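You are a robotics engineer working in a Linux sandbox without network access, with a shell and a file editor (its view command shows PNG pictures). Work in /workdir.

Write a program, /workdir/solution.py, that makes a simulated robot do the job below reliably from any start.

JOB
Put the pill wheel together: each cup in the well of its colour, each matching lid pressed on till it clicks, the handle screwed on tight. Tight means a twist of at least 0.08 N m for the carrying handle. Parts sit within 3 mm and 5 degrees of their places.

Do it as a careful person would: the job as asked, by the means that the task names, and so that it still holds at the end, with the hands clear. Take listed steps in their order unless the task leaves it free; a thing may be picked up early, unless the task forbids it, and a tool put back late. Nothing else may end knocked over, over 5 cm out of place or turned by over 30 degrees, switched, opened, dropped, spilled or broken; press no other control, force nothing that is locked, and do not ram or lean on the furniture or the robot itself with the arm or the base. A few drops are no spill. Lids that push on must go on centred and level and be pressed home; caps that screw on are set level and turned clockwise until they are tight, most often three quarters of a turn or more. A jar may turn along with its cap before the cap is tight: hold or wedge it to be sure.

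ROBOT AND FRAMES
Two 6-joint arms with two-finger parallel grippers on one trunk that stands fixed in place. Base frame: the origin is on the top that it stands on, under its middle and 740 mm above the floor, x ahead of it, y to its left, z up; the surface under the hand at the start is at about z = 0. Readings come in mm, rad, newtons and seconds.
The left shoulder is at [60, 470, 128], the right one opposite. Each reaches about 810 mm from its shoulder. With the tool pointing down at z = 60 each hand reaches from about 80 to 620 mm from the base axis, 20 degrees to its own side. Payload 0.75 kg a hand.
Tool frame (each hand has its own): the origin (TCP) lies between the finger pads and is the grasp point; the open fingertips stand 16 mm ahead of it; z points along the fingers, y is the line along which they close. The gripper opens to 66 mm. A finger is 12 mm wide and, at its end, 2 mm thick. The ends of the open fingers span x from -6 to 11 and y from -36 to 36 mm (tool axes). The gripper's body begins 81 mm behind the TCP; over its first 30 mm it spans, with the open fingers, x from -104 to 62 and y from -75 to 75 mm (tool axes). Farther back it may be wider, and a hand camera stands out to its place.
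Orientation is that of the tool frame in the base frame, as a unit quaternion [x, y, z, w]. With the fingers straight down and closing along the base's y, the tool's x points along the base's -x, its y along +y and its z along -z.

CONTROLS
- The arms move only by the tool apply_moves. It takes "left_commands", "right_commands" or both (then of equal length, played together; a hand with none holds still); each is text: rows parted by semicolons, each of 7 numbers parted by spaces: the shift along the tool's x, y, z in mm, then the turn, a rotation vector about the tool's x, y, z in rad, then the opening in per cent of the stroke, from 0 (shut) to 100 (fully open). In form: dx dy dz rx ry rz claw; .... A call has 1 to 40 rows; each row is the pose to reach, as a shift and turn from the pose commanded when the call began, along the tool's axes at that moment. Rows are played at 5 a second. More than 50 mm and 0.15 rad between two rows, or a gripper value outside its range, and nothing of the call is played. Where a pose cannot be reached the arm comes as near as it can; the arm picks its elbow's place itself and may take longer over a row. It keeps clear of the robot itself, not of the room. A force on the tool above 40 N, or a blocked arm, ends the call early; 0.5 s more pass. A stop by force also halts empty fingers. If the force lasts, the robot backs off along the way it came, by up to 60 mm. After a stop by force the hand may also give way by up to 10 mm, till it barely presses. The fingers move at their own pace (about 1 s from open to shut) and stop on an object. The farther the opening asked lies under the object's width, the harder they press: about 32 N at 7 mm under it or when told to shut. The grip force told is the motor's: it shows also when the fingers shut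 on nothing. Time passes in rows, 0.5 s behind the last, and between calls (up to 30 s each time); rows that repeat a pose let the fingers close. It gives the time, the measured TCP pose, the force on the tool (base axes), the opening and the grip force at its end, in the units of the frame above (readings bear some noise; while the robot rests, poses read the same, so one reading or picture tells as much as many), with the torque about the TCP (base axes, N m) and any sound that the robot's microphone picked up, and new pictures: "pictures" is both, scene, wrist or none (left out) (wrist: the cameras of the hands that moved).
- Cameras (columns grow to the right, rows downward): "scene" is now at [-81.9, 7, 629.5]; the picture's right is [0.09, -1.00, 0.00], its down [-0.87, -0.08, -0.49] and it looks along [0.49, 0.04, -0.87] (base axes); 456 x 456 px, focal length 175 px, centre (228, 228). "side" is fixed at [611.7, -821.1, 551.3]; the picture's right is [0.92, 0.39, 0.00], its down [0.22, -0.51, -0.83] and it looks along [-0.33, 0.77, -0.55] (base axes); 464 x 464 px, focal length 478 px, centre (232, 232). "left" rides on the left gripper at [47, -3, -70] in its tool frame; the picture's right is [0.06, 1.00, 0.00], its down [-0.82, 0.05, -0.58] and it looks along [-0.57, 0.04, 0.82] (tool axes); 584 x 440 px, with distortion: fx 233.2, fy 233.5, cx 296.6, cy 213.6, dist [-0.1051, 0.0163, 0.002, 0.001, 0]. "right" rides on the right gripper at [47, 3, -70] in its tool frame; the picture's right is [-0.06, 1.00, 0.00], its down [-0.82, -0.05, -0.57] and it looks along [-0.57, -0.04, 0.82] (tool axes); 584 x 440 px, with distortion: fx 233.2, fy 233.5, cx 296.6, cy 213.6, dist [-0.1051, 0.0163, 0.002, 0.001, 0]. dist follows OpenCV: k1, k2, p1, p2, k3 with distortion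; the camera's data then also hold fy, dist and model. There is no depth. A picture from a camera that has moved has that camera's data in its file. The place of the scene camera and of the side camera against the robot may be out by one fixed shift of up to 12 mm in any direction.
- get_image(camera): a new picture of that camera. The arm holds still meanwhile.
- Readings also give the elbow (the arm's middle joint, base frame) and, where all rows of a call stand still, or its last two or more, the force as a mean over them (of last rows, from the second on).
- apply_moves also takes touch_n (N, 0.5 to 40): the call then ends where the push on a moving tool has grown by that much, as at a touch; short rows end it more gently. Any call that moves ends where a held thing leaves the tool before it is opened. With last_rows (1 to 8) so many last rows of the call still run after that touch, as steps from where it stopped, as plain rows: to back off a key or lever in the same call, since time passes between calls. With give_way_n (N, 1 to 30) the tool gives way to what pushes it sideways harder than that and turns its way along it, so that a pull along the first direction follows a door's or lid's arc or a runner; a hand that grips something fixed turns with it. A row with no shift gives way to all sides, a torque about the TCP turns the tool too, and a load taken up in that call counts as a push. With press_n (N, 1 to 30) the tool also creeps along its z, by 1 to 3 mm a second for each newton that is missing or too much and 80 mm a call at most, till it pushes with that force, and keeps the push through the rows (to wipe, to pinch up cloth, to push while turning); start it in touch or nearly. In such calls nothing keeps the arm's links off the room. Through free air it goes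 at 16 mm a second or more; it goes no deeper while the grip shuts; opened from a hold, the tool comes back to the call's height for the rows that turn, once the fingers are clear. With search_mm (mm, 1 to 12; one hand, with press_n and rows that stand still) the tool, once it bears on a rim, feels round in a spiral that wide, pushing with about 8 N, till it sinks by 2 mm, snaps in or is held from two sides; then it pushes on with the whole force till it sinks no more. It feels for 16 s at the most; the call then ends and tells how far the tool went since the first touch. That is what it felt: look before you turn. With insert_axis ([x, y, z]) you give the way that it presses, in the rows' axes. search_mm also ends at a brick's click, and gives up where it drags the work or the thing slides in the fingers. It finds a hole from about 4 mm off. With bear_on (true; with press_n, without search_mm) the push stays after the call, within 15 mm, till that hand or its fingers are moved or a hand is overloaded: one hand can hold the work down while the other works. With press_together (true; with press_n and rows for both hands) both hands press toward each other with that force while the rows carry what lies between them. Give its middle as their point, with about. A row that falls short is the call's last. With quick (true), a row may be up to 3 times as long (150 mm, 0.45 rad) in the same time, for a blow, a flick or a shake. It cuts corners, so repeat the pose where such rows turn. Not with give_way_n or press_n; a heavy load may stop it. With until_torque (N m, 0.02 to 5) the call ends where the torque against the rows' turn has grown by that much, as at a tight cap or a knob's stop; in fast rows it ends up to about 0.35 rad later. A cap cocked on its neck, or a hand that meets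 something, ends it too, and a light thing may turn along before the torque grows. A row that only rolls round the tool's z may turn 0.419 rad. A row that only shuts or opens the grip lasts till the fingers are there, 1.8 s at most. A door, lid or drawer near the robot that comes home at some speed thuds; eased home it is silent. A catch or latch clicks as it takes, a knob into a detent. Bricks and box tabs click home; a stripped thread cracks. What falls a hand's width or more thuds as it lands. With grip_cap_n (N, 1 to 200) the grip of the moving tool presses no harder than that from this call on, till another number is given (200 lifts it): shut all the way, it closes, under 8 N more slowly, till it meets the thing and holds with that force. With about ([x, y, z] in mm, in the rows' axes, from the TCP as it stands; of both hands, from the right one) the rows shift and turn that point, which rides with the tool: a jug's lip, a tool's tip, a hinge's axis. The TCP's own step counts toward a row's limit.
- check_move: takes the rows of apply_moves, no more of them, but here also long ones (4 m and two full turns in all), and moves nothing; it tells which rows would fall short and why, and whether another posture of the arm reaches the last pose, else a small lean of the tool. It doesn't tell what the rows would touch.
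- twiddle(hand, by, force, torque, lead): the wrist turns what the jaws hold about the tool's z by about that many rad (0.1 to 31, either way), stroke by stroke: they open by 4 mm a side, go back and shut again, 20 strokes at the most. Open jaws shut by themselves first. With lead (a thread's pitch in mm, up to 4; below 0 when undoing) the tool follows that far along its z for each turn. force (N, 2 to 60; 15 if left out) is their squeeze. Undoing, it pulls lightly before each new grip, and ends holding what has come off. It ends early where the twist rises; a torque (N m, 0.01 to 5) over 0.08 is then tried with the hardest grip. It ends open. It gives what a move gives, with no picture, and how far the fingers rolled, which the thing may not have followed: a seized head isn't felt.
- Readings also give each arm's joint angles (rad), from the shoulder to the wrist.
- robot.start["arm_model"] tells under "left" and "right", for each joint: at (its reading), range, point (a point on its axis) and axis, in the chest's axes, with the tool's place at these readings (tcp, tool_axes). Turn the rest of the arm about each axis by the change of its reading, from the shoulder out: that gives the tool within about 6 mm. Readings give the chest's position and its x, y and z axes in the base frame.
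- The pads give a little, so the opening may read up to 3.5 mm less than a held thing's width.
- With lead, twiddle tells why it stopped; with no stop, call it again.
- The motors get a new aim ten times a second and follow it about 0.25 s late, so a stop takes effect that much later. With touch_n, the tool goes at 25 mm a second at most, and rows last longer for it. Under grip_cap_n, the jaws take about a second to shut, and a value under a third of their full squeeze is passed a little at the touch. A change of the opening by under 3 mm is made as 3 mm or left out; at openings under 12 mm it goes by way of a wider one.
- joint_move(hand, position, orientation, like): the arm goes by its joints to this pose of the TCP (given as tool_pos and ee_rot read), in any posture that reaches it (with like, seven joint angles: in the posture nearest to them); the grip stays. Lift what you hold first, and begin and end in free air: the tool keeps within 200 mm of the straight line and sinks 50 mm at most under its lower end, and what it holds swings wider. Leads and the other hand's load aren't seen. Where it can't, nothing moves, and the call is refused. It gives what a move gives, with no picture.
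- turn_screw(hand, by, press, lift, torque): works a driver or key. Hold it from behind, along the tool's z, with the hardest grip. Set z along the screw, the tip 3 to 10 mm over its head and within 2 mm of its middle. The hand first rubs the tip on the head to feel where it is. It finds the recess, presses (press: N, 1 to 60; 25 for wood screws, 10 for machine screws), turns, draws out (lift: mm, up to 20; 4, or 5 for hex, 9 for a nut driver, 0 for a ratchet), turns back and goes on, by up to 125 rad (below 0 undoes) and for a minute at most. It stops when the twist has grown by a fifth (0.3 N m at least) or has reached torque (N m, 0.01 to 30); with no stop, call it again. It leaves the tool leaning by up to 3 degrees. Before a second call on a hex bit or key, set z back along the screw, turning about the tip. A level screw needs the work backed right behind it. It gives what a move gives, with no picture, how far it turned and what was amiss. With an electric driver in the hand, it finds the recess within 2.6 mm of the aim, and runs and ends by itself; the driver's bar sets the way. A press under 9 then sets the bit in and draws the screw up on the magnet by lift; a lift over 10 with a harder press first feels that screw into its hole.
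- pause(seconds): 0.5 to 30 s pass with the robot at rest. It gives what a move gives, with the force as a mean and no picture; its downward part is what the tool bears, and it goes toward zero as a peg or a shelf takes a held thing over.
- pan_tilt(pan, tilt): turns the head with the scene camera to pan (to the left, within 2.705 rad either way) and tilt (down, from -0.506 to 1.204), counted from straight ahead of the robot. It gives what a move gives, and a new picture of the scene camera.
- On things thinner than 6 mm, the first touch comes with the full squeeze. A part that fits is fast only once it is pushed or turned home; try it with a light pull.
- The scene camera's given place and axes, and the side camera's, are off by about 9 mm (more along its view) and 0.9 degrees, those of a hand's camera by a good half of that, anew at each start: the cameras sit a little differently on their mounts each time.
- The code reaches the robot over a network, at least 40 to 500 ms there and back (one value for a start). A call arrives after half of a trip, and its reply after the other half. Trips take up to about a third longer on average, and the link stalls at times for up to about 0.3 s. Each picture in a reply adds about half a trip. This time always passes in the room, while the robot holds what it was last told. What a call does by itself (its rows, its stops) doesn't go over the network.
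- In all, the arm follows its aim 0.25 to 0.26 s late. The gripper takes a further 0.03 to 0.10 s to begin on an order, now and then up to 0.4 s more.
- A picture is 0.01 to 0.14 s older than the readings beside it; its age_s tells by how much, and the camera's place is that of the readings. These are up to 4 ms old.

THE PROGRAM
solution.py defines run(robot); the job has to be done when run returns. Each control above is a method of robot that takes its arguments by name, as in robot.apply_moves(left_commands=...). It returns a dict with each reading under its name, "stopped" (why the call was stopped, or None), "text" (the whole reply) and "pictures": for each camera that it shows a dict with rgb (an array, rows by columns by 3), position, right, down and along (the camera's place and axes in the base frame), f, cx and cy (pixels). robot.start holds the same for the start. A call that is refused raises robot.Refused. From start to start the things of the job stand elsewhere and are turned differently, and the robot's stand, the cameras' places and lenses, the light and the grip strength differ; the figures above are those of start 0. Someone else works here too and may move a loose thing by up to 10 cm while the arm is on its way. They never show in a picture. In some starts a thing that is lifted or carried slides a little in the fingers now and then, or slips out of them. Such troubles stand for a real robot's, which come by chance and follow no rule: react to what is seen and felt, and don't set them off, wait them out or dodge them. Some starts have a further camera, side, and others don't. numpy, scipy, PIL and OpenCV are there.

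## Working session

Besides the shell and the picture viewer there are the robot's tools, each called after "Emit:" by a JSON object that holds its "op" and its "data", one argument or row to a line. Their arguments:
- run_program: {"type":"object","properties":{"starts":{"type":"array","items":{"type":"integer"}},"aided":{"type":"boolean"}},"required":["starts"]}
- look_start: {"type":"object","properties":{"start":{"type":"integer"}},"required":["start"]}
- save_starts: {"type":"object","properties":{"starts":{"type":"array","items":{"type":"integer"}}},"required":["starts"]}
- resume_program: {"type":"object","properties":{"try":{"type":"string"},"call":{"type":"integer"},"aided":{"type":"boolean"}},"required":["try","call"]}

Start 0 reads:
t: 0.0
left_tool_pos: [341.2, 95.5, 211.1]
left_ee_rot: [0.001, 1.0, 0.004, -0.003]
left_contact_force: [0.2, 0.1, 0.4]
left_torque: [0.01, 0.03, -0.01]
left_gripper_width: 66.1
left_gripper_force: 0.0
left_joint angles: [0.927, 0.401, 0.0, 1.07, 0.0, 1.682, 0.925]
left_elbow: [162.8, 332.1, 381.0]
right_tool_pos: [300.2, -189.0, 266.0]
right_ee_rot: [-0.001, 1.0, -0.005, -0.004]
right_contact_force: [-0.1, -0.2, 0.0]
right_torque: [-0.04, 0.0, 0.0]
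right_gripper_width: 66.1
right_gripper_force: 0.2
right_joint angles: [0.864, 0.052, 0.0, 1.381, 0.0, 1.723, 0.862]
right_elbow: [109.1, -413.1, 425.0]
chest position: [-0.0, 0.0, 128.0]
chest axes: [[1.0, 0.0, 0.0], [0.0, 1.0, 0.0], [0.0, 0.0, 1.0]]
head pan, tilt: [0.089, 1.054]
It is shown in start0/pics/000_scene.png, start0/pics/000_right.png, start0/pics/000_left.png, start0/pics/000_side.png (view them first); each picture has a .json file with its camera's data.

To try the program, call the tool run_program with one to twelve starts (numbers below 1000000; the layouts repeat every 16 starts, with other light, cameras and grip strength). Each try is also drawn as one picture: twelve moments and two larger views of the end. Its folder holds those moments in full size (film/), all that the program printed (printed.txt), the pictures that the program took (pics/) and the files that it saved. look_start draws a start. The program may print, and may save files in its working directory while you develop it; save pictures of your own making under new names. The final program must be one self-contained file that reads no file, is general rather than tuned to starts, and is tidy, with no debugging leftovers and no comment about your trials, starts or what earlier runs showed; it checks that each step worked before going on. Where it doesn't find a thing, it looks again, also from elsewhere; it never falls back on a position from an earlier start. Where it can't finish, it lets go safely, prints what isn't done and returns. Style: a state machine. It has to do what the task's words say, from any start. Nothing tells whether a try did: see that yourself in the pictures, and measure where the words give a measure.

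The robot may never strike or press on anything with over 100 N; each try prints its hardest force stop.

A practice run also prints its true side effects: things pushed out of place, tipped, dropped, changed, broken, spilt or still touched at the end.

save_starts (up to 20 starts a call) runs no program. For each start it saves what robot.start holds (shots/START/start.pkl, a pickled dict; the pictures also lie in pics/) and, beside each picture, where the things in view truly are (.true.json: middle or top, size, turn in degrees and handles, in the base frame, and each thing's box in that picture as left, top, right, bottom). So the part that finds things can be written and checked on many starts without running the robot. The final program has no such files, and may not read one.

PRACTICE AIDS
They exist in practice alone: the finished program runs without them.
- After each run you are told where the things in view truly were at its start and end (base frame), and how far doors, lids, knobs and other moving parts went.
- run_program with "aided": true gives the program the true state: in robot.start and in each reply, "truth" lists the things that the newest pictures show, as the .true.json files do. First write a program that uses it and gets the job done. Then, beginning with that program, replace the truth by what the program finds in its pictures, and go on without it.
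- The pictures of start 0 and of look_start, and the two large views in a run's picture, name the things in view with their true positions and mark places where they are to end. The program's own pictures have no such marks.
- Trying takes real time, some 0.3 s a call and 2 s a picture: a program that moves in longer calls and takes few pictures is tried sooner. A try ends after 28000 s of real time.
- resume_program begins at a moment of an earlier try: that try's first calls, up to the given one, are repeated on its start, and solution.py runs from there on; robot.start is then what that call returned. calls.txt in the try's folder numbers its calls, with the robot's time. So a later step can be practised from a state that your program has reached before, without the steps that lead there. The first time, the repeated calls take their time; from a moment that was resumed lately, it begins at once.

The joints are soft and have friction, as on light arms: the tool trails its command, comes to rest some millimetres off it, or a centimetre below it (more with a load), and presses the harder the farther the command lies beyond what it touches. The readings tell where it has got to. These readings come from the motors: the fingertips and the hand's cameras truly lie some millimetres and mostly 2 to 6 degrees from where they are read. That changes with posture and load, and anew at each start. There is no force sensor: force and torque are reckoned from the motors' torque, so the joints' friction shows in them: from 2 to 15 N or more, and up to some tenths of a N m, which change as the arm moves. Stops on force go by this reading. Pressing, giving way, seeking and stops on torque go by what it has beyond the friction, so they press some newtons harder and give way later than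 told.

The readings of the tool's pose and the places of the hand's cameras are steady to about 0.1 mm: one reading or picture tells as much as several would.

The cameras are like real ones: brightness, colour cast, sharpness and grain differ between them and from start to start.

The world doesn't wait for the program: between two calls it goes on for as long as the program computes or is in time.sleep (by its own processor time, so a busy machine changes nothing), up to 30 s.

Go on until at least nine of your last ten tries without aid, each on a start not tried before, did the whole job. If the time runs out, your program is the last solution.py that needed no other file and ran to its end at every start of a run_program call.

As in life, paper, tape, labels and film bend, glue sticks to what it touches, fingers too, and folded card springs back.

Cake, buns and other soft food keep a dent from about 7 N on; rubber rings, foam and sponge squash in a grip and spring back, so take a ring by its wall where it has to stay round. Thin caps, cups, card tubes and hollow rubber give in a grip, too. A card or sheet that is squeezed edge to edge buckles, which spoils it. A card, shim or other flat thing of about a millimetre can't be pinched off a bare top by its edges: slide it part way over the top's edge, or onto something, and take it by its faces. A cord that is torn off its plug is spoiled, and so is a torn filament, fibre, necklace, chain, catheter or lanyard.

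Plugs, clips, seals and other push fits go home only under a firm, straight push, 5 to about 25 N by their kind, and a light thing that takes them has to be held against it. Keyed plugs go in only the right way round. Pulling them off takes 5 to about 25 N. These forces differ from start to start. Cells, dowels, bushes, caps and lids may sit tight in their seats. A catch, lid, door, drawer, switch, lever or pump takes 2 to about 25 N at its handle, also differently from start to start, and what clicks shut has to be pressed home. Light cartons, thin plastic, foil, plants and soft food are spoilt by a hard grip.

```bash
cd /workdir && ls -laR . | head -60 && cat start0/pics/*.json | head -300; nproc; python3 -c "import sys, numpy, scipy, cv2; print(sys.version, numpy.__version__, scipy.__version__, cv2.__version__)"
```

```text
.:
total 16
drwxr-xr-x  4 agent agent 4096 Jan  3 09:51 .
drwxr-xr-x 22 root  root  4096 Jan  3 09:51 ..
drwxr-xr-x  2 agent agent 4096 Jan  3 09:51 pics
drwxr-xr-x  3 agent agent 4096 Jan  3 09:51 start0

./pics:
total 8
drwxr-xr-x 2 agent agent 4096 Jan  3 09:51 .
drwxr-xr-x 4 agent agent 4096 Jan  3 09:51 ..

./start0:
total 12
drwxr-xr-x 3 agent agent 4096 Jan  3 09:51 .
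drwxr-xr-x 4 agent agent 4096 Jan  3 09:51 ..
drwxr-xr-x 2 agent agent 4096 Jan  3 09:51 pics

./start0/pics:
total 1460
drwxr-xr-x 2 agent agent   4096 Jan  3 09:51 .
drwxr-xr-x 3 agent agent   4096 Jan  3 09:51 ..
-rw-r--r-- 1 agent agent    268 Jan  1  1970 000_left.json
-rw-r--r-- 1 agent agent 343800 Jan  1  1970 000_left.png
-rw-r--r-- 1 agent agent    274 Jan  1  1970 000_right.json
-rw-r--r-- 1 agent agent 409480 Jan  1  1970 000_right.png
-rw-r--r-- 1 agent agent    192 Jan  1  1970 000_scene.json
-rw-r--r-- 1 agent agent 365508 Jan  1  1970 000_scene.png
-rw-r--r-- 1 agent agent    195 Jan  1  1970 000_side.json
-rw-r--r-- 1 agent agent 347388 Jan  1  1970 000_side.png
{"position": [295.6, 92.7, 281.6], "right": [-0.058, 0.9982, 0.0091], "down": [0.8203, 0.0425, 0.5704], "along": [0.569, 0.0406, -0.8213], "f": 233.2, "cx": 296.6, "cy": 213.6, "fy": 233.5, "dist": [-0.1051, 0.0163, 0.002, 0.001, 0], "model": "radial", "age_s": 0.033}{"position": [254.2, -184.7, 337.6], "right": [0.0595, 0.9982, -0.0118], "down": [0.8209, -0.0421, 0.5696], "along": [0.5681, -0.0435, -0.8219], "f": 233.2, "cx": 296.6, "cy": 213.6, "fy": 233.5, "dist": [-0.1051, 0.0163, 0.002, 0.001, 0], "model": "radial", "age_s": 0.032}{"position": [-81.9, 7.0, 629.5], "right": [0.0893, -0.996, 0.0], "down": [-0.8661, -0.0777, -0.4938], "along": [0.4919, 0.0441, -0.8696], "f": 175.1, "cx": 228.0, "cy": 228.0, "age_s": 0.029}{"position": [611.7, -821.1, 551.3], "right": [0.9188, 0.3948, 0.0], "down": [0.2181, -0.5075, -0.8336], "along": [-0.3291, 0.7659, -0.5524], "f": 478.4, "cx": 232.0, "cy": 232.0, "age_s": 0.074}2
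3.13.15 (main, Aug  5 2026, 12:25:43) [GCC 15.3.0] 2.3.5 1.16.1 4.12.0
```

View /workdir/start0/pics/000_scene.png

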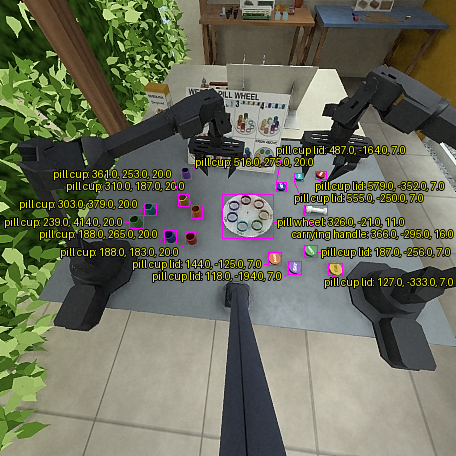

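View /workdir/start0/pics/000_right.png

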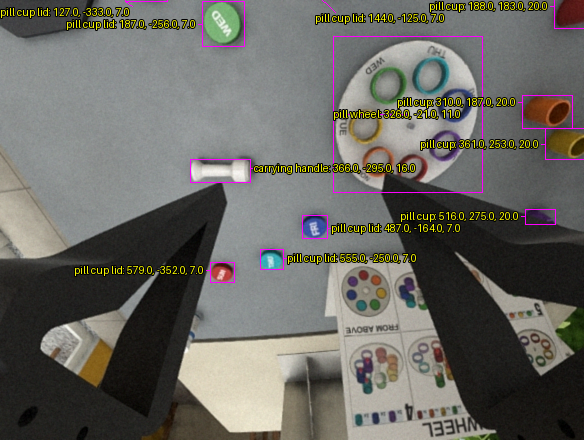

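View /workdir/start0/pics/000_left.png

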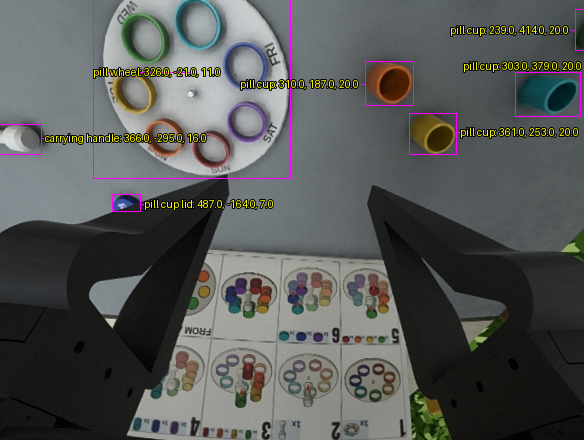

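View /workdir/start0/pics/000_side.png

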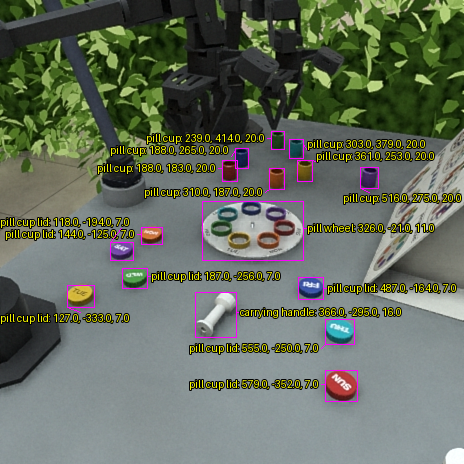

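Emit:
{"op": "save_starts", "data": {
  "starts": [0,1,2,3,4,5,6,7,8,9,10,11,12,13,14,15]
}}

```text
shots/0: start.pkl, pics/000_scene.true.json, pics/000_right.true.json, pics/000_left.true.json, pics/000_side.true.json
shots/1: start.pkl, pics/000_scene.true.json, pics/000_right.true.json, pics/000_left.true.json, pics/000_side.true.json
shots/2: start.pkl, pics/000_scene.true.json, pics/000_right.true.json, pics/000_left.true.json, pics/000_side.true.json
shots/3: start.pkl, pics/000_scene.true.json, pics/000_right.true.json, pics/000_left.true.json, pics/000_side.true.json
shots/4: start.pkl, pics/000_scene.true.json, pics/000_right.true.json, pics/000_left.true.json, pics/000_side.true.json
shots/5: start.pkl, pics/000_scene.true.json, pics/000_right.true.json, pics/000_left.true.json, pics/000_side.true.json
shots/6: start.pkl, pics/000_scene.true.json, pics/000_right.true.json, pics/000_left.true.json, pics/000_side.true.json
shots/7: start.pkl, pics/000_scene.true.json, pics/000_right.true.json, pics/000_left.true.json, pics/000_side.true.json
shots/8: start.pkl, pics/000_scene.true.json, pics/000_right.true.json, pics/000_left.true.json, pics/000_side.true.json
shots/9: start.pkl, pics/000_scene.true.json, pics/000_right.true.json, pics/000_left.true.json, pics/000_side.true.json
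shots/10: start.pkl, pics/000_scene.true.json, pics/000_right.true.json, pics/000_left.true.json, pics/000_side.true.json
shots/11: start.pkl, pics/000_scene.true.json, pics/000_right.true.json, pics/000_left.true.json, pics/000_side.true.json
shots/12: start.pkl, pics/000_scene.true.json, pics/000_right.true.json, pics/000_left.true.json, pics/000_side.true.json
shots/13: start.pkl, pics/000_scene.true.json, pics/000_right.true.json, pics/000_left.true.json, pics/000_side.true.json
shots/14: start.pkl, pics/000_scene.true.json, pics/000_right.true.json, pics/000_left.true.json, pics/000_side.true.json
shots/15: start.pkl, pics/000_scene.true.json, pics/000_right.true.json, pics/000_left.true.json, pics/000_side.true.json
```

```bash
cd /workdir && ls -R shots/0 shots/1 && cat shots/0/pics/000_scene.true.json && python3 -c "
import pickle, pprint, numpy as np
s=pickle.load(open('shots/0/start.pkl','rb'))
for k,v in s.items():
    if k=='pictures':
        for c,p in v.items():
            print(c,{kk:(vv.shape if kk=='rgb' else vv) for kk,vv in p.items()})
    else:
        print(k, repr(v))
"
```

```text
shots/0:
pics
start.pkl

shots/0/pics:
000_left.json
000_left.png
000_left.true.json
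000_right.json
000_right.png
000_right.true.json
000_scene.json
000_scene.png
000_scene.true.json
000_side.json
000_side.png
000_side.true.json

shots/1:
pics
start.pkl

shots/1/pics:
000_left.json
000_left.png
000_left.true.json
000_right.json
000_right.png
000_right.true.json
000_scene.json
000_scene.png
000_scene.true.json
000_side.json
000_side.png
000_side.true.json
{"time_s": 0.0, "things": [{"name": "pill wheel", "centre": [326.0, -21.0, 11.0], "size": [210.0, 210.0, 21.0], "yaw": 100.0, "tilt": 0, "foot_top_z": [0.0, 21.0], "box": [222, 194, 273, 238]}, {"name": "pill cup", "centre": [188.0, 183.0, 20.0], "size": [36.0, 36.0, 40.0], "yaw": -118.0, "tilt": 0, "foot_top_z": [0.0, 40.0], "box": [185, 232, 197, 245]}, {"name": "pill cup", "centre": [310.0, 187.0, 20.0], "size": [36.0, 36.0, 40.0], "yaw": -37.0, "tilt": 0, "foot_top_z": [0.0, 40.0], "box": [191, 205, 202, 218]}, {"name": "pill cup", "centre": [361.0, 253.0, 20.0], "size": [36.0, 36.0, 40.0], "yaw": 29.0, "tilt": 0, "foot_top_z": [0.0, 40.0], "box": [178, 194, 189, 206]}, {"name": "pill cup", "centre": [239.0, 414.0, 20.0], "size": [36.0, 36.0, 40.0], "yaw": 25.0, "tilt": 0, "foot_top_z": [0.0, 40.0], "box": [129, 215, 143, 228]}, {"name": "pill cup", "centre": [303.0, 379.0, 20.0], "size": [36.0, 36.0, 40.0], "yaw": 116.0, "tilt": 0, "foot_top_z": [0.0, 40.0], "box": [144, 203, 156, 215]}, {"name": "pill cup", "centre": [188.0, 265.0, 20.0], "size": [36.0, 36.0, 40.0], "yaw": -61.0, "tilt": 0, "foot_top_z": [0.0, 40.0], "box": [164, 230, 176, 243]}, {"name": "pill cup", "centre": [516.0, 275.0, 20.0], "size": [36.0, 36.0, 40.0], "yaw": -74.0, "tilt": 0, "foot_top_z": [0.0, 40.0], "box": [181, 167, 191, 179]}, {"name": "pill cup lid", "centre": [579.0, -352.0, 7.0], "size": [42.0, 42.0, 13.0], "yaw": 150.0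, "tilt": 0, "foot_top_z": [0.0, 13.0], "box": [315, 171, 326, 179]}, {"name": "pill cup lid", "centre": [144.0, -125.0, 7.0], "size": [42.0, 42.0, 13.0], "yaw": -174.0, "tilt": 0, "foot_top_z": [0.0, 13.0], "box": [268, 252, 281, 265]}, {"name": "pill cup lid", "centre": [127.0, -333.0, 7.0], "size": [42.0, 42.0, 13.0], "yaw": -3.0, "tilt": 0, "foot_top_z": [0.0, 13.0], "box": [328, 263, 342, 275]}, {"name": "pill cup lid", "centre": [187.0, -256.0, 7.0], "size": [42.0, 42.0, 13.0], "yaw": -150.0, "tilt": 0, "foot_top_z": [0.0, 13.0], "box": [304, 245, 317, 257]}, {"name": "pill cup lid", "centre": [555.0, -250.0, 7.0], "size": [42.0, 42.0, 13.0], "yaw": 178.0, "tilt": 0, "foot_top_z": [0.0, 13.0], "box": [294, 173, 303, 181]}, {"name": "pill cup lid", "centre": [487.0, -164.0, 7.0], "size": [42.0, 42.0, 13.0], "yaw": -168.0, "tilt": 0, "foot_top_z": [0.0, 13.0], "box": [276, 182, 286, 191]}, {"name": "pill cup lid", "centre": [118.0, -194.0, 7.0], "size": [42.0, 42.0, 13.0], "yaw": -10.0, "tilt": 0, "foot_top_z": [0.0, 13.0], "box": [288, 261, 301, 274]}, {"name": "carrying handle", "centre": [366.0, -295.0, 16.0], "size": [32.0, 32.0, 80.0], "yaw": -96.0, "tilt": 89, "foot_top_z": [-1.0, 32.0], "box": [304, 205, 327, 215]}]}stopped None
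text 't: 0.0\nleft_tool_pos: [341.2, 95.5, 211.1]\nleft_ee_rot: [0.001, 1.0, 0.004, -0.003]\nleft_contact_force: [0.2, 0.1, 0.4]\nleft_torque: [0.01, 0.03, -0.01]\nleft_gripper_width: 66.1\nleft_gripper_force: 0.0\nleft_joint angles: [0.927, 0.401, 0.0, 1.07, 0.0, 1.682, 0.925]\nleft_elbow: [162.8, 332.1, 381.0]\nright_tool_pos: [300.2, -189.0, 266.0]\nright_ee_rot: [-0.001, 1.0, -0.005, -0.004]\nright_contact_force: [-0.1, -0.2, 0.0]\nright_torque: [-0.04, 0.0, 0.0]\nright_gripper_width: 66.1\nright_gripper_force: 0.2\nright_joint angles: [0.864, 0.052, 0.0, 1.381, 0.0, 1.723, 0.862]\nright_elbow: [109.1, -413.1, 425.0]\nchest position: [-0.0, 0.0, 128.0]\nchest axes: [[1.0, 0.0, 0.0], [0.0, 1.0, 0.0], [0.0, 0.0, 1.0]]\nhead pan, tilt: [0.089, 1.054]'
t 0.0
left_tool_pos [341.2, 95.5, 211.1]
left_ee_rot [0.001, 1.0, 0.004, -0.003]
left_contact_force [0.2, 0.1, 0.4]
left_torque [0.01, 0.03, -0.01]
left_gripper_width 66.1
left_gripper_force 0.0
left_joint angles [0.927, 0.401, 0.0, 1.07, 0.0, 1.682, 0.925]
left_elbow [162.8, 332.1, 381.0]
right_tool_pos [300.2, -189.0, 266.0]
right_ee_rot [-0.001, 1.0, -0.005, -0.004]
right_contact_force [-0.1, -0.2, 0.0]
right_torque [-0.04, 0.0, 0.0]
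right_gripper_width 66.1
right_gripper_force 0.2
right_joint angles [0.864, 0.052, 0.0, 1.381, 0.0, 1.723, 0.862]
right_elbow [109.1, -413.1, 425.0]
chest position [-0.0, 0.0, 128.0]
chest axes [[1.0, 0.0, 0.0], [0.0, 1.0, 0.0], [0.0, 0.0, 1.0]]
head pan, tilt [0.089, 1.054]
scene {'position': array([-81.9,   7. , 629.5]), 'right': array([ 0.0893, -0.996 ,  0.    ]), 'down': array([-0.8661, -0.0777, -0.4938]), 'along': array([ 0.4919,  0.0441, -0.8696]), 'f': 175.1, 'cx': 228.0, 'cy': 228.0, 'age_s': 0.029, 'rgb': (456, 456, 3)}
right {'position': array([ 254.2, -184.7,  337.6]), 'right': array([ 0.0595,  0.9982, -0.0118]), 'down': array([ 0.8209, -0.0421,  0.5696]), 'along': array([ 0.5681, -0.0435, -0.8219]), 'f': 233.2, 'cx': 296.6, 'cy': 213.6, 'fy': 233.5, 'dist': array([-0.1051,  0.0163,  0.002 ,  0.001 ,  0.    ]), 'model': 'radial', 'age_s': 0.032, 'rgb': (440, 584, 3)}
left {'position': array([295.6,  92.7, 281.6]), 'right': array([-0.058 ,  0.9982,  0.0091]), 'down': array([0.8203, 0.0425, 0.5704]), 'along': array([ 0.569 ,  0.0406, -0.8213]), 'f': 233.2, 'cx': 296.6, 'cy': 213.6, 'fy': 233.5, 'dist': array([-0.1051,  0.0163,  0.002 ,  0.001 ,  0.    ]), 'model': 'radial', 'age_s': 0.033, 'rgb': (440, 584, 3)}
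side {'position': array([ 611.7, -821.1,  551.3]), 'right': array([0.9188, 0.3948, 0.    ]), 'down': array([ 0.2181, -0.5075, -0.8336]), 'along': array([-0.3291,  0.7659, -0.5524]), 'f': 478.4, 'cx': 232.0, 'cy': 232.0, 'age_s': 0.074, 'rgb': (464, 464, 3)}
arm_model {'left': {'at': [0.9266, 0.4016, 0.0, 1.06919, 0.00035, 1.68267, 0.92468], 'range': [[-3.05433, 3.05433], [-1.81514, 1.22173], [0.0, 0.0], [0.03491, 3.10669], [-3.05433, 3.05433], [-1.8326, 2.19911], [-3.05433, 3.05433]], 'point': [[60.0, 470.0, -48.0], [60.0, 470.0, 0.0], [60.0, 470.0, 0.0], [163.3, 332.4, 252.9], [282.8, 173.3, 272.8], [342.6, 93.7, 282.8], [341.8, 94.7, 178.1]], 'axis': [[0.0, 0.0, -1.0], [0.7996, 0.6005, 0.0], [0.0, 0.0, 0.0], [0.7996, 0.6005, 0.0], [-0.5975, 0.7956, -0.0998], [0.7996, 0.6005, -0.0004], [0.0074, -0.0092, 0.9999]], 'slides': [False, False, False, False, False, False, False], 'tcp': [341.2, 95.5, 83.1], 'tool_axes': [[-1.0, 0.0012, 0.0066], [0.0012, 1.0, 0.0092], [-0.0066, 0.0092, -0.9999]]}, 'right': {'at': [0.86411, 0.05236, 0.0, 1.38021, -0.00052, 1.72264, 0.86219], 'range': [[-3.05433, 3.05433], [-1.81514, 1.22173], [0.0, 0.0], [0.03491, 3.10669], [-3.05433, 3.05433], [-1.8326, 2.19911], [-3.05433, 3.05433]], 'point': [[60.0, -470.0, -48.0], [60.0, -470.0, 0.0], [60.0, -470.0, 0.0], [108.8, -412.8, 296.5], [237.4, -262.2, 324.1], [301.8, -186.9, 337.8], [300.9, -188.0, 233.1]], 'axis': [[0.0, 0.0, 1.0], [-0.7605, 0.6494, 0.0], [0.0, 0.0, 0.0], [-0.7605, 0.6494, 0.0], [0.6432, 0.7532, 0.1378], [-0.7604, 0.6494, -0.0006], [-0.0084, -0.0107, -0.9999]], 'slides': [False, False, False, False, False, False, False], 'tcp': [300.2, -189.0, 138.1], 'tool_axes': [[-1.0, -0.001, 0.0076], [-0.001, 0.9999, -0.0107], [-0.0076, -0.0107, -0.9999]]}}
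```

```bash
cd /workdir && mkdir -p dev && python3 -c "
import pickle, json, numpy as np, os
for i in range(16):
    s=pickle.load(open(f'shots/{i}/start.pkl','rb'))
    print('==',i, list(s['pictures'].keys()), s['left_tool_pos'], s['right_tool_pos'], s['head pan, tilt'], s['pictures']['scene']['position'], s['pictures']['scene']['f'], s['pictures']['scene']['rgb'].shape, s['pictures']['left']['f'], s['pictures']['left']['rgb'].shape, s['chest position'])
    allt={}
    for c in s['pictures']:
        t=json.load(open(f'shots/{i}/pics/000_{c}.true.json'))
        for th in t['things']:
            allt[(th['name'],tuple(th['centre']))]=th
    names={}
    for (n,c),th in allt.items():
        names.setdefault(n,[]).append(th)
    for n,l in names.items():
        print('  ',n,len(l),l[0]['size'],[ (int(t['centre'][0]),int(t['centre'][1]),int(t['centre'][2]))+((t['yaw'],t['tilt']) if t['tilt'] or 'wheel' in n or 'handle' in n else ()) for t in l])
"
```

```text
== 0 ['scene', 'right', 'left', 'side'] [341.2, 95.5, 211.1] [300.2, -189.0, 266.0] [0.089, 1.054] [-81.9   7.  629.5] 175.1 (456, 456, 3) 233.2 (440, 584, 3) [-0.0, 0.0, 128.0]
   pill wheel 1 [210.0, 210.0, 21.0] [(326, -21, 11, 100.0, 0)]
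   pill cup 7 [36.0, 36.0, 40.0] [(188, 183, 20), (310, 187, 20), (361, 253, 20), (239, 414, 20), (303, 379, 20), (188, 265, 20), (516, 275, 20)]
   pill cup lid 7 [42.0, 42.0, 13.0] [(579, -352, 7), (144, -125, 7), (127, -333, 7), (187, -256, 7), (555, -250, 7), (487, -164, 7), (118, -194, 7)]
   carrying handle 1 [32.0, 32.0, 80.0] [(366, -295, 16, -96.0, 89)]
== 1 ['scene', 'right', 'left', 'side'] [347.0, 70.8, 210.2] [325.9, -262.8, 254.1] [-0.082, 1.049] [-81.4  -6.5 629.9] 234.7 (456, 456, 3) 233.2 (440, 584, 3) [0.1, 0.2, 127.8]
   pill wheel 1 [210.0, 210.0, 21.0] [(205, -24, 11, -5.0, 0)]
   pill cup 7 [36.0, 36.0, 40.0] [(343, 274, 20), (364, 115, 20), (466, 297, 20), (274, 184, 20), (451, 142, 20), (174, 296, 20), (354, 367, 20)]
   pill cup lid 7 [42.0, 42.0, 13.0] [(413, -198, 7), (256, -341, 7), (382, -466, 7), (392, -307, 7), (101, -296, 7), (511, -315, 7), (390, -100, 7)]
   carrying handle 1 [32.0, 32.0, 80.0] [(303, -266, 16, -160.0, 89)]
== 2 ['scene', 'right', 'left', 'side'] [380.6, 319.7, 255.2] [343.9, -83.6, 210.6] [0.243, 1.155] [-92.8  16.6 622.1] 196.5 (456, 456, 3) 233.2 (440, 584, 3) [0.0, -0.1, 128.0]
   pill wheel 1 [210.0, 210.0, 21.0] [(249, 101, 11, -94.0, 0)]
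   pill cup 7 [36.0, 36.0, 40.0] [(519, 203, 20), (464, 263, 20), (272, 404, 20), (363, 306, 20), (469, 129, 20), (248, 480, 20), (50, 128, 20)]
   pill cup lid 7 [42.0, 42.0, 13.0] [(106, -254, 7), (505, -225, 7), (340, -149, 7), (371, -229, 7), (281, -233, 7), (524, 14, 7), (477, -79, 7)]
   carrying handle 1 [32.0, 32.0, 80.0] [(226, -147, 16, 123.0, 89)]
== 3 ['scene', 'right', 'left', 'side'] [285.6, 54.0, 266.5] [339.6, -244.4, 253.5] [0.059, 1.07] [-83.1   4.5 628.4] 227.4 (456, 456, 3) 233.2 (440, 584, 3) [-0.1, -0.0, 128.0]
   pill wheel 1 [210.0, 210.0, 21.0] [(265, -43, 11, -38.0, 0)]
   pill cup 7 [36.0, 36.0, 40.0] [(275, 214, 20), (98, 246, 20), (324, 317, 20), (469, 173, 20), (406, 339, 20), (346, 190, 20), (215, 387, 20)]
   pill cup lid 7 [42.0, 42.0, 13.0] [(306, -343, 7), (419, -333, 7), (179, -276, 7), (397, -408, 7), (478, -198, 7), (487, -284, 7), (270, -253, 7)]
   carrying handle 1 [32.0, 32.0, 80.0] [(379, -260, 16, -7.0, 89)]
== 4 ['scene', 'right', 'left', 'side'] [344.9, 81.4, 208.9] [284.2, -212.3, 317.3] [-0.106, 1.08] [-84.3  -8.  627.5] 181.8 (456, 456, 3) 233.2 (440, 584, 3) [0.1, 0.1, 128.0]
   pill wheel 1 [210.0, 210.0, 21.0] [(257, -35, 11, -95.0, 0)]
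   pill cup 7 [36.0, 36.0, 40.0] [(279, 291, 20), (493, 199, 20), (418, 9, 20), (117, 256, 20), (236, 192, 20), (200, 119, 20), (362, 124, 20)]
   pill cup lid 7 [42.0, 42.0, 13.0] [(222, -233, 7), (54, -176, 7), (308, -259, 7), (240, -434, 7), (423, -93, 7), (450, -321, 7), (237, -346, 7)]
   carrying handle 1 [32.0, 32.0, 80.0] [(430, -239, 16, 165.0, 89)]
== 5 ['scene', 'right', 'left', 'side'] [293.8, 198.9, 294.5] [348.4, -63.3, 208.4] [0.257, 1.159] [-93.4  17.4 621.8] 227.2 (456, 456, 3) 233.2 (440, 584, 3) [-0.1, 0.1, 128.2]
   pill wheel 1 [210.0, 210.0, 21.0] [(254, 91, 11, -91.0, 0)]
   pill cup 7 [36.0, 36.0, 40.0] [(356, 549, 20), (454, 271, 20), (272, 392, 20), (386, 277, 20), (219, 273, 20), (218, 565, 20), (393, 374, 20)]
   pill cup lid 7 [42.0, 42.0, 13.0] [(192, -115, 7), (344, -228, 7), (168, -210, 7), (319, -113, 7), (266, -313, 7), (388, -73, 7), (489, -136, 7)]
   carrying handle 1 [32.0, 32.0, 80.0] [(68, -234, 16, -66.0, 89)]
== 6 ['scene', 'right', 'left', 'side'] [380.9, 173.9, 210.5] [338.1, -106.4, 209.9] [0.248, 0.935] [-74.4  21.6 639.4] 209.6 (456, 456, 3) 233.2 (440, 584, 3) [-0.1, -0.0, 128.1]
   pill wheel 1 [210.0, 210.0, 21.0] [(266, 94, 11, 174.0, 0)]
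   pill cup 7 [36.0, 36.0, 40.0] [(426, 146, 20), (198, 552, 20), (351, 314, 20), (104, 232, 20), (545, 350, 20), (423, 249, 20), (174, 372, 20)]
   pill cup lid 7 [42.0, 42.0, 13.0] [(249, -205, 7), (132, -233, 7), (339, -276, 7), (456, -42, 7), (370, -142, 7), (460, 45, 7), (239, -132, 7)]
   carrying handle 1 [32.0, 32.0, 80.0] [(456, -173, 16, 94.0, 89)]
== 7 ['scene', 'right', 'left', 'side'] [333.9, 119.6, 210.7] [259.7, -128.2, 276.8] [0.096, 1.042] [-80.9   7.6 630.5] 230.3 (456, 456, 3) 233.2 (440, 584, 3) [0.2, -0.1, 127.9]
   pill wheel 1 [210.0, 210.0, 21.0] [(238, 64, 11, -101.0, 0)]
   pill cup 7 [36.0, 36.0, 40.0] [(73, 275, 20), (318, 243, 20), (327, 350, 20), (195, 231, 20), (458, 107, 20), (486, 255, 20), (316, 418, 20)]
   pill cup lid 7 [42.0, 42.0, 13.0] [(579, -304, 7), (398, -307, 7), (428, -3, 7), (192, -129, 7), (274, -114, 7), (422, -139, 7), (83, -261, 7)]
   carrying handle 1 [32.0, 32.0, 80.0] [(487, -247, 16, -131.0, 89)]
== 8 ['scene', 'right', 'left', 'side'] [341.3, 95.4, 210.4] [321.5, -147.9, 211.3] [-0.012, 0.976] [-74.9  -1.1 636. ] 185.6 (456, 456, 3) 233.2 (440, 584, 3) [0.0, 0.1, 127.9]
   pill wheel 1 [210.0, 210.0, 21.0] [(410, 39, 11, -178.0, 0)]
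   pill cup 7 [36.0, 36.0, 40.0] [(508, 350, 20), (217, -85, 20), (248, 287, 20), (241, 395, 20), (141, 184, 20), (417, 318, 20), (335, 405, 20)]
   pill cup lid 7 [42.0, 42.0, 13.0] [(446, -382, 7), (335, -274, 7), (464, -314, 7), (121, -333, 7), (315, -387, 7), (507, -144, 7), (257, -10, 7)]
   carrying handle 1 [32.0, 32.0, 80.0] [(82, -109, 16, 131.0, 89)]
== 9 ['scene', 'right', 'left', 'side'] [290.2, -11.5, 207.9] [300.3, -292.2, 337.2] [-0.026, 1.105] [-86.2  -1.9 625.6] 218.4 (456, 456, 3) 233.2 (440, 584, 3) [0.0, 0.1, 128.1]
   pill wheel 1 [210.0, 210.0, 21.0] [(262, -33, 11, -89.0, 0)]
   pill cup 7 [36.0, 36.0, 40.0] [(117, 125, 20), (410, -90, 20), (30, 160, 20), (431, 218, 20), (261, 184, 20), (414, 28, 20), (226, 404, 20)]
   pill cup lid 7 [42.0, 42.0, 13.0] [(446, -290, 7), (452, -401, 7), (261, -433, 7), (142, -288, 7), (247, -339, 7), (414, -168, 7), (85, -184, 7)]
   carrying handle 1 [32.0, 32.0, 80.0] [(227, -222, 16, -176.0, 89)]
== 10 ['scene', 'right', 'left', 'side'] [350.2, 53.8, 208.9] [435.1, -403.8, 242.6] [-0.091, 1.115] [-87.4  -6.6 624.9] 176.6 (456, 456, 3) 233.2 (440, 584, 3) [0.1, 0.1, 127.9]
   pill wheel 1 [210.0, 210.0, 21.0] [(249, -30, 11, -97.0, 0)]
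   pill cup 7 [36.0, 36.0, 40.0] [(154, 138, 20), (432, -95, 20), (298, 194, 20), (340, 306, 20), (153, 332, 20), (90, 15, 20), (419, 107, 20)]
   pill cup lid 7 [42.0, 42.0, 13.0] [(209, -310, 7), (420, -385, 7), (309, -484, 7), (247, -218, 7), (436, -190, 7), (446, 30, 7), (207, -428, 7)]
   carrying handle 1 [32.0, 32.0, 80.0] [(365, -291, 16, -128.0, 89)]
== 11 ['scene', 'right', 'left', 'side'] [343.9, 84.5, 210.3] [357.3, -217.3, 212.0] [0.01, 1.161] [-91.3   0.8 621.7] 181.1 (456, 456, 3) 233.2 (440, 584, 3) [-0.0, 0.0, 128.0]
   pill wheel 1 [210.0, 210.0, 21.0] [(228, -22, 11, -96.0, 0)]
   pill cup 7 [36.0, 36.0, 40.0] [(440, 26, 20), (300, 326, 20), (65, 282, 20), (171, 160, 20), (238, 391, 20), (497, 114, 20), (336, 224, 20)]
   pill cup lid 7 [42.0, 42.0, 13.0] [(510, -287, 7), (331, -259, 7), (272, -413, 7), (209, -209, 7), (152, -312, 7), (564, -372, 7), (358, -359, 7)]
   carrying handle 1 [32.0, 32.0, 80.0] [(446, -106, 16, -27.0, 89)]
== 12 ['scene', 'right', 'left', 'side'] [344.8, 80.8, 209.2] [364.3, -205.2, 210.1] [0.086, 1.154] [-90.8   6.  622.2] 229.1 (456, 456, 3) 233.2 (440, 584, 3) [-0.1, -0.0, 127.9]
   pill wheel 1 [210.0, 210.0, 21.0] [(310, 7, 11, -92.0, 0)]
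   pill cup 7 [36.0, 36.0, 40.0] [(464, -137, 20), (308, 443, 20), (176, 323, 20), (360, 218, 20), (487, 256, 20), (44, 166, 20), (423, 160, 20)]
   pill cup lid 7 [42.0, 42.0, 13.0] [(39, -244, 7), (129, -255, 7), (488, 51, 7), (419, -402, 7), (258, -262, 7), (382, -315, 7), (206, -160, 7)]
   carrying handle 1 [32.0, 32.0, 80.0] [(353, -176, 16, 114.0, 89)]
== 13 ['scene', 'right', 'left', 'side'] [347.8, 67.8, 238.7] [280.1, -217.3, 294.5] [-0.075, 1.026] [-79.4  -6.  631.8] 176.6 (456, 456, 3) 233.2 (440, 584, 3) [0.2, 0.2, 128.2]
   pill wheel 1 [210.0, 210.0, 21.0] [(289, -109, 11, -89.0, 0)]
   pill cup 7 [36.0, 36.0, 40.0] [(126, 31, 20), (322, 76, 20), (306, 349, 20), (320, 232, 20), (451, 14, 20), (215, 278, 20), (253, 75, 20)]
   pill cup lid 7 [42.0, 42.0, 13.0] [(186, -276, 7), (463, -285, 7), (173, -389, 7), (496, -486, 7), (534, -410, 7), (376, -416, 7), (322, -260, 7)]
   carrying handle 1 [32.0, 32.0, 80.0] [(473, -132, 16, 118.0, 89)]
== 14 ['scene', 'right', 'left', 'side'] [348.2, 68.2, 208.2] [286.0, -210.0, 293.9] [-0.201, 1.035] [-81.5 -16.  631. ] 173.6 (456, 456, 3) 233.2 (440, 584, 3) [-0.0, -0.0, 128.1]
   pill wheel 1 [210.0, 210.0, 21.0] [(320, 0, 11, -90.0, 0)]
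   pill cup 7 [36.0, 36.0, 40.0] [(368, 168, 20), (430, 156, 20), (261, 146, 20), (432, 312, 20), (111, 125, 20), (517, 76, 20), (250, 295, 20)]
   pill cup lid 7 [42.0, 42.0, 13.0] [(275, -355, 7), (295, -194, 7), (515, -213, 7), (63, -102, 7), (211, -472, 7), (459, -318, 7), (194, -234, 7)]
   carrying handle 1 [32.0, 32.0, 80.0] [(403, -207, 16, -151.0, 89)]
== 15 ['scene', 'right', 'left', 'side'] [353.4, 24.5, 206.7] [325.8, -306.3, 259.7] [-0.051, 1.075] [-83.6  -3.9 627.8] 199.8 (456, 456, 3) 233.2 (440, 584, 3) [-0.0, 0.1, 128.0]
   pill wheel 1 [210.0, 210.0, 21.0] [(270, 0, 11, -90.0, 0)]
   pill cup 7 [36.0, 36.0, 40.0] [(102, 70, 20), (430, 188, 20), (113, 343, 20), (193, 372, 20), (231, 164, 20), (421, 32, 20), (363, 337, 20)]
   pill cup lid 7 [42.0, 42.0, 13.0] [(358, -444, 7), (59, -134, 7), (241, -263, 7), (318, -335, 7), (98, -208, 7), (366, -211, 7), (435, -111, 7)]
   carrying handle 1 [32.0, 32.0, 80.0] [(213, -440, 16, 29.0, 89)]
```

```bash
cd /workdir && python3 -c "
import pickle, cv2, numpy as np
for cam in ['scene','side','left','right']:
  for part in range(4):
    ims=[]
    for i in range(part*4,part*4+4):
        s=pickle.load(open(f'shots/{i}/start.pkl','rb'))
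        if cam in s['pictures']:
            im=s['pictures'][cam]['rgb'][:,:,::-1].copy()
        else: im=np.zeros((440,440,3),np.uint8)
        im=cv2.resize(im,(int(im.shape[1]*1.6),int(im.shape[0]*1.6)),interpolation=cv2.INTER_CUBIC)
        c=np.zeros((760,940 if cam in('left','right') else 760,3),np.uint8); c[:min(760,im.shape[0]),:min(c.shape[1],im.shape[1])]=im[:760,:c.shape[1]]
        cv2.putText(c,str(i),(10,30),0,1,(0,0,255),2)
        ims.append(c)
    cv2.imwrite(f'dev/m_{cam}_{part}.png',np.vstack([np.hstack(ims[:2]),np.hstack(ims[2:])]))
"
```

```text
(no output)
```

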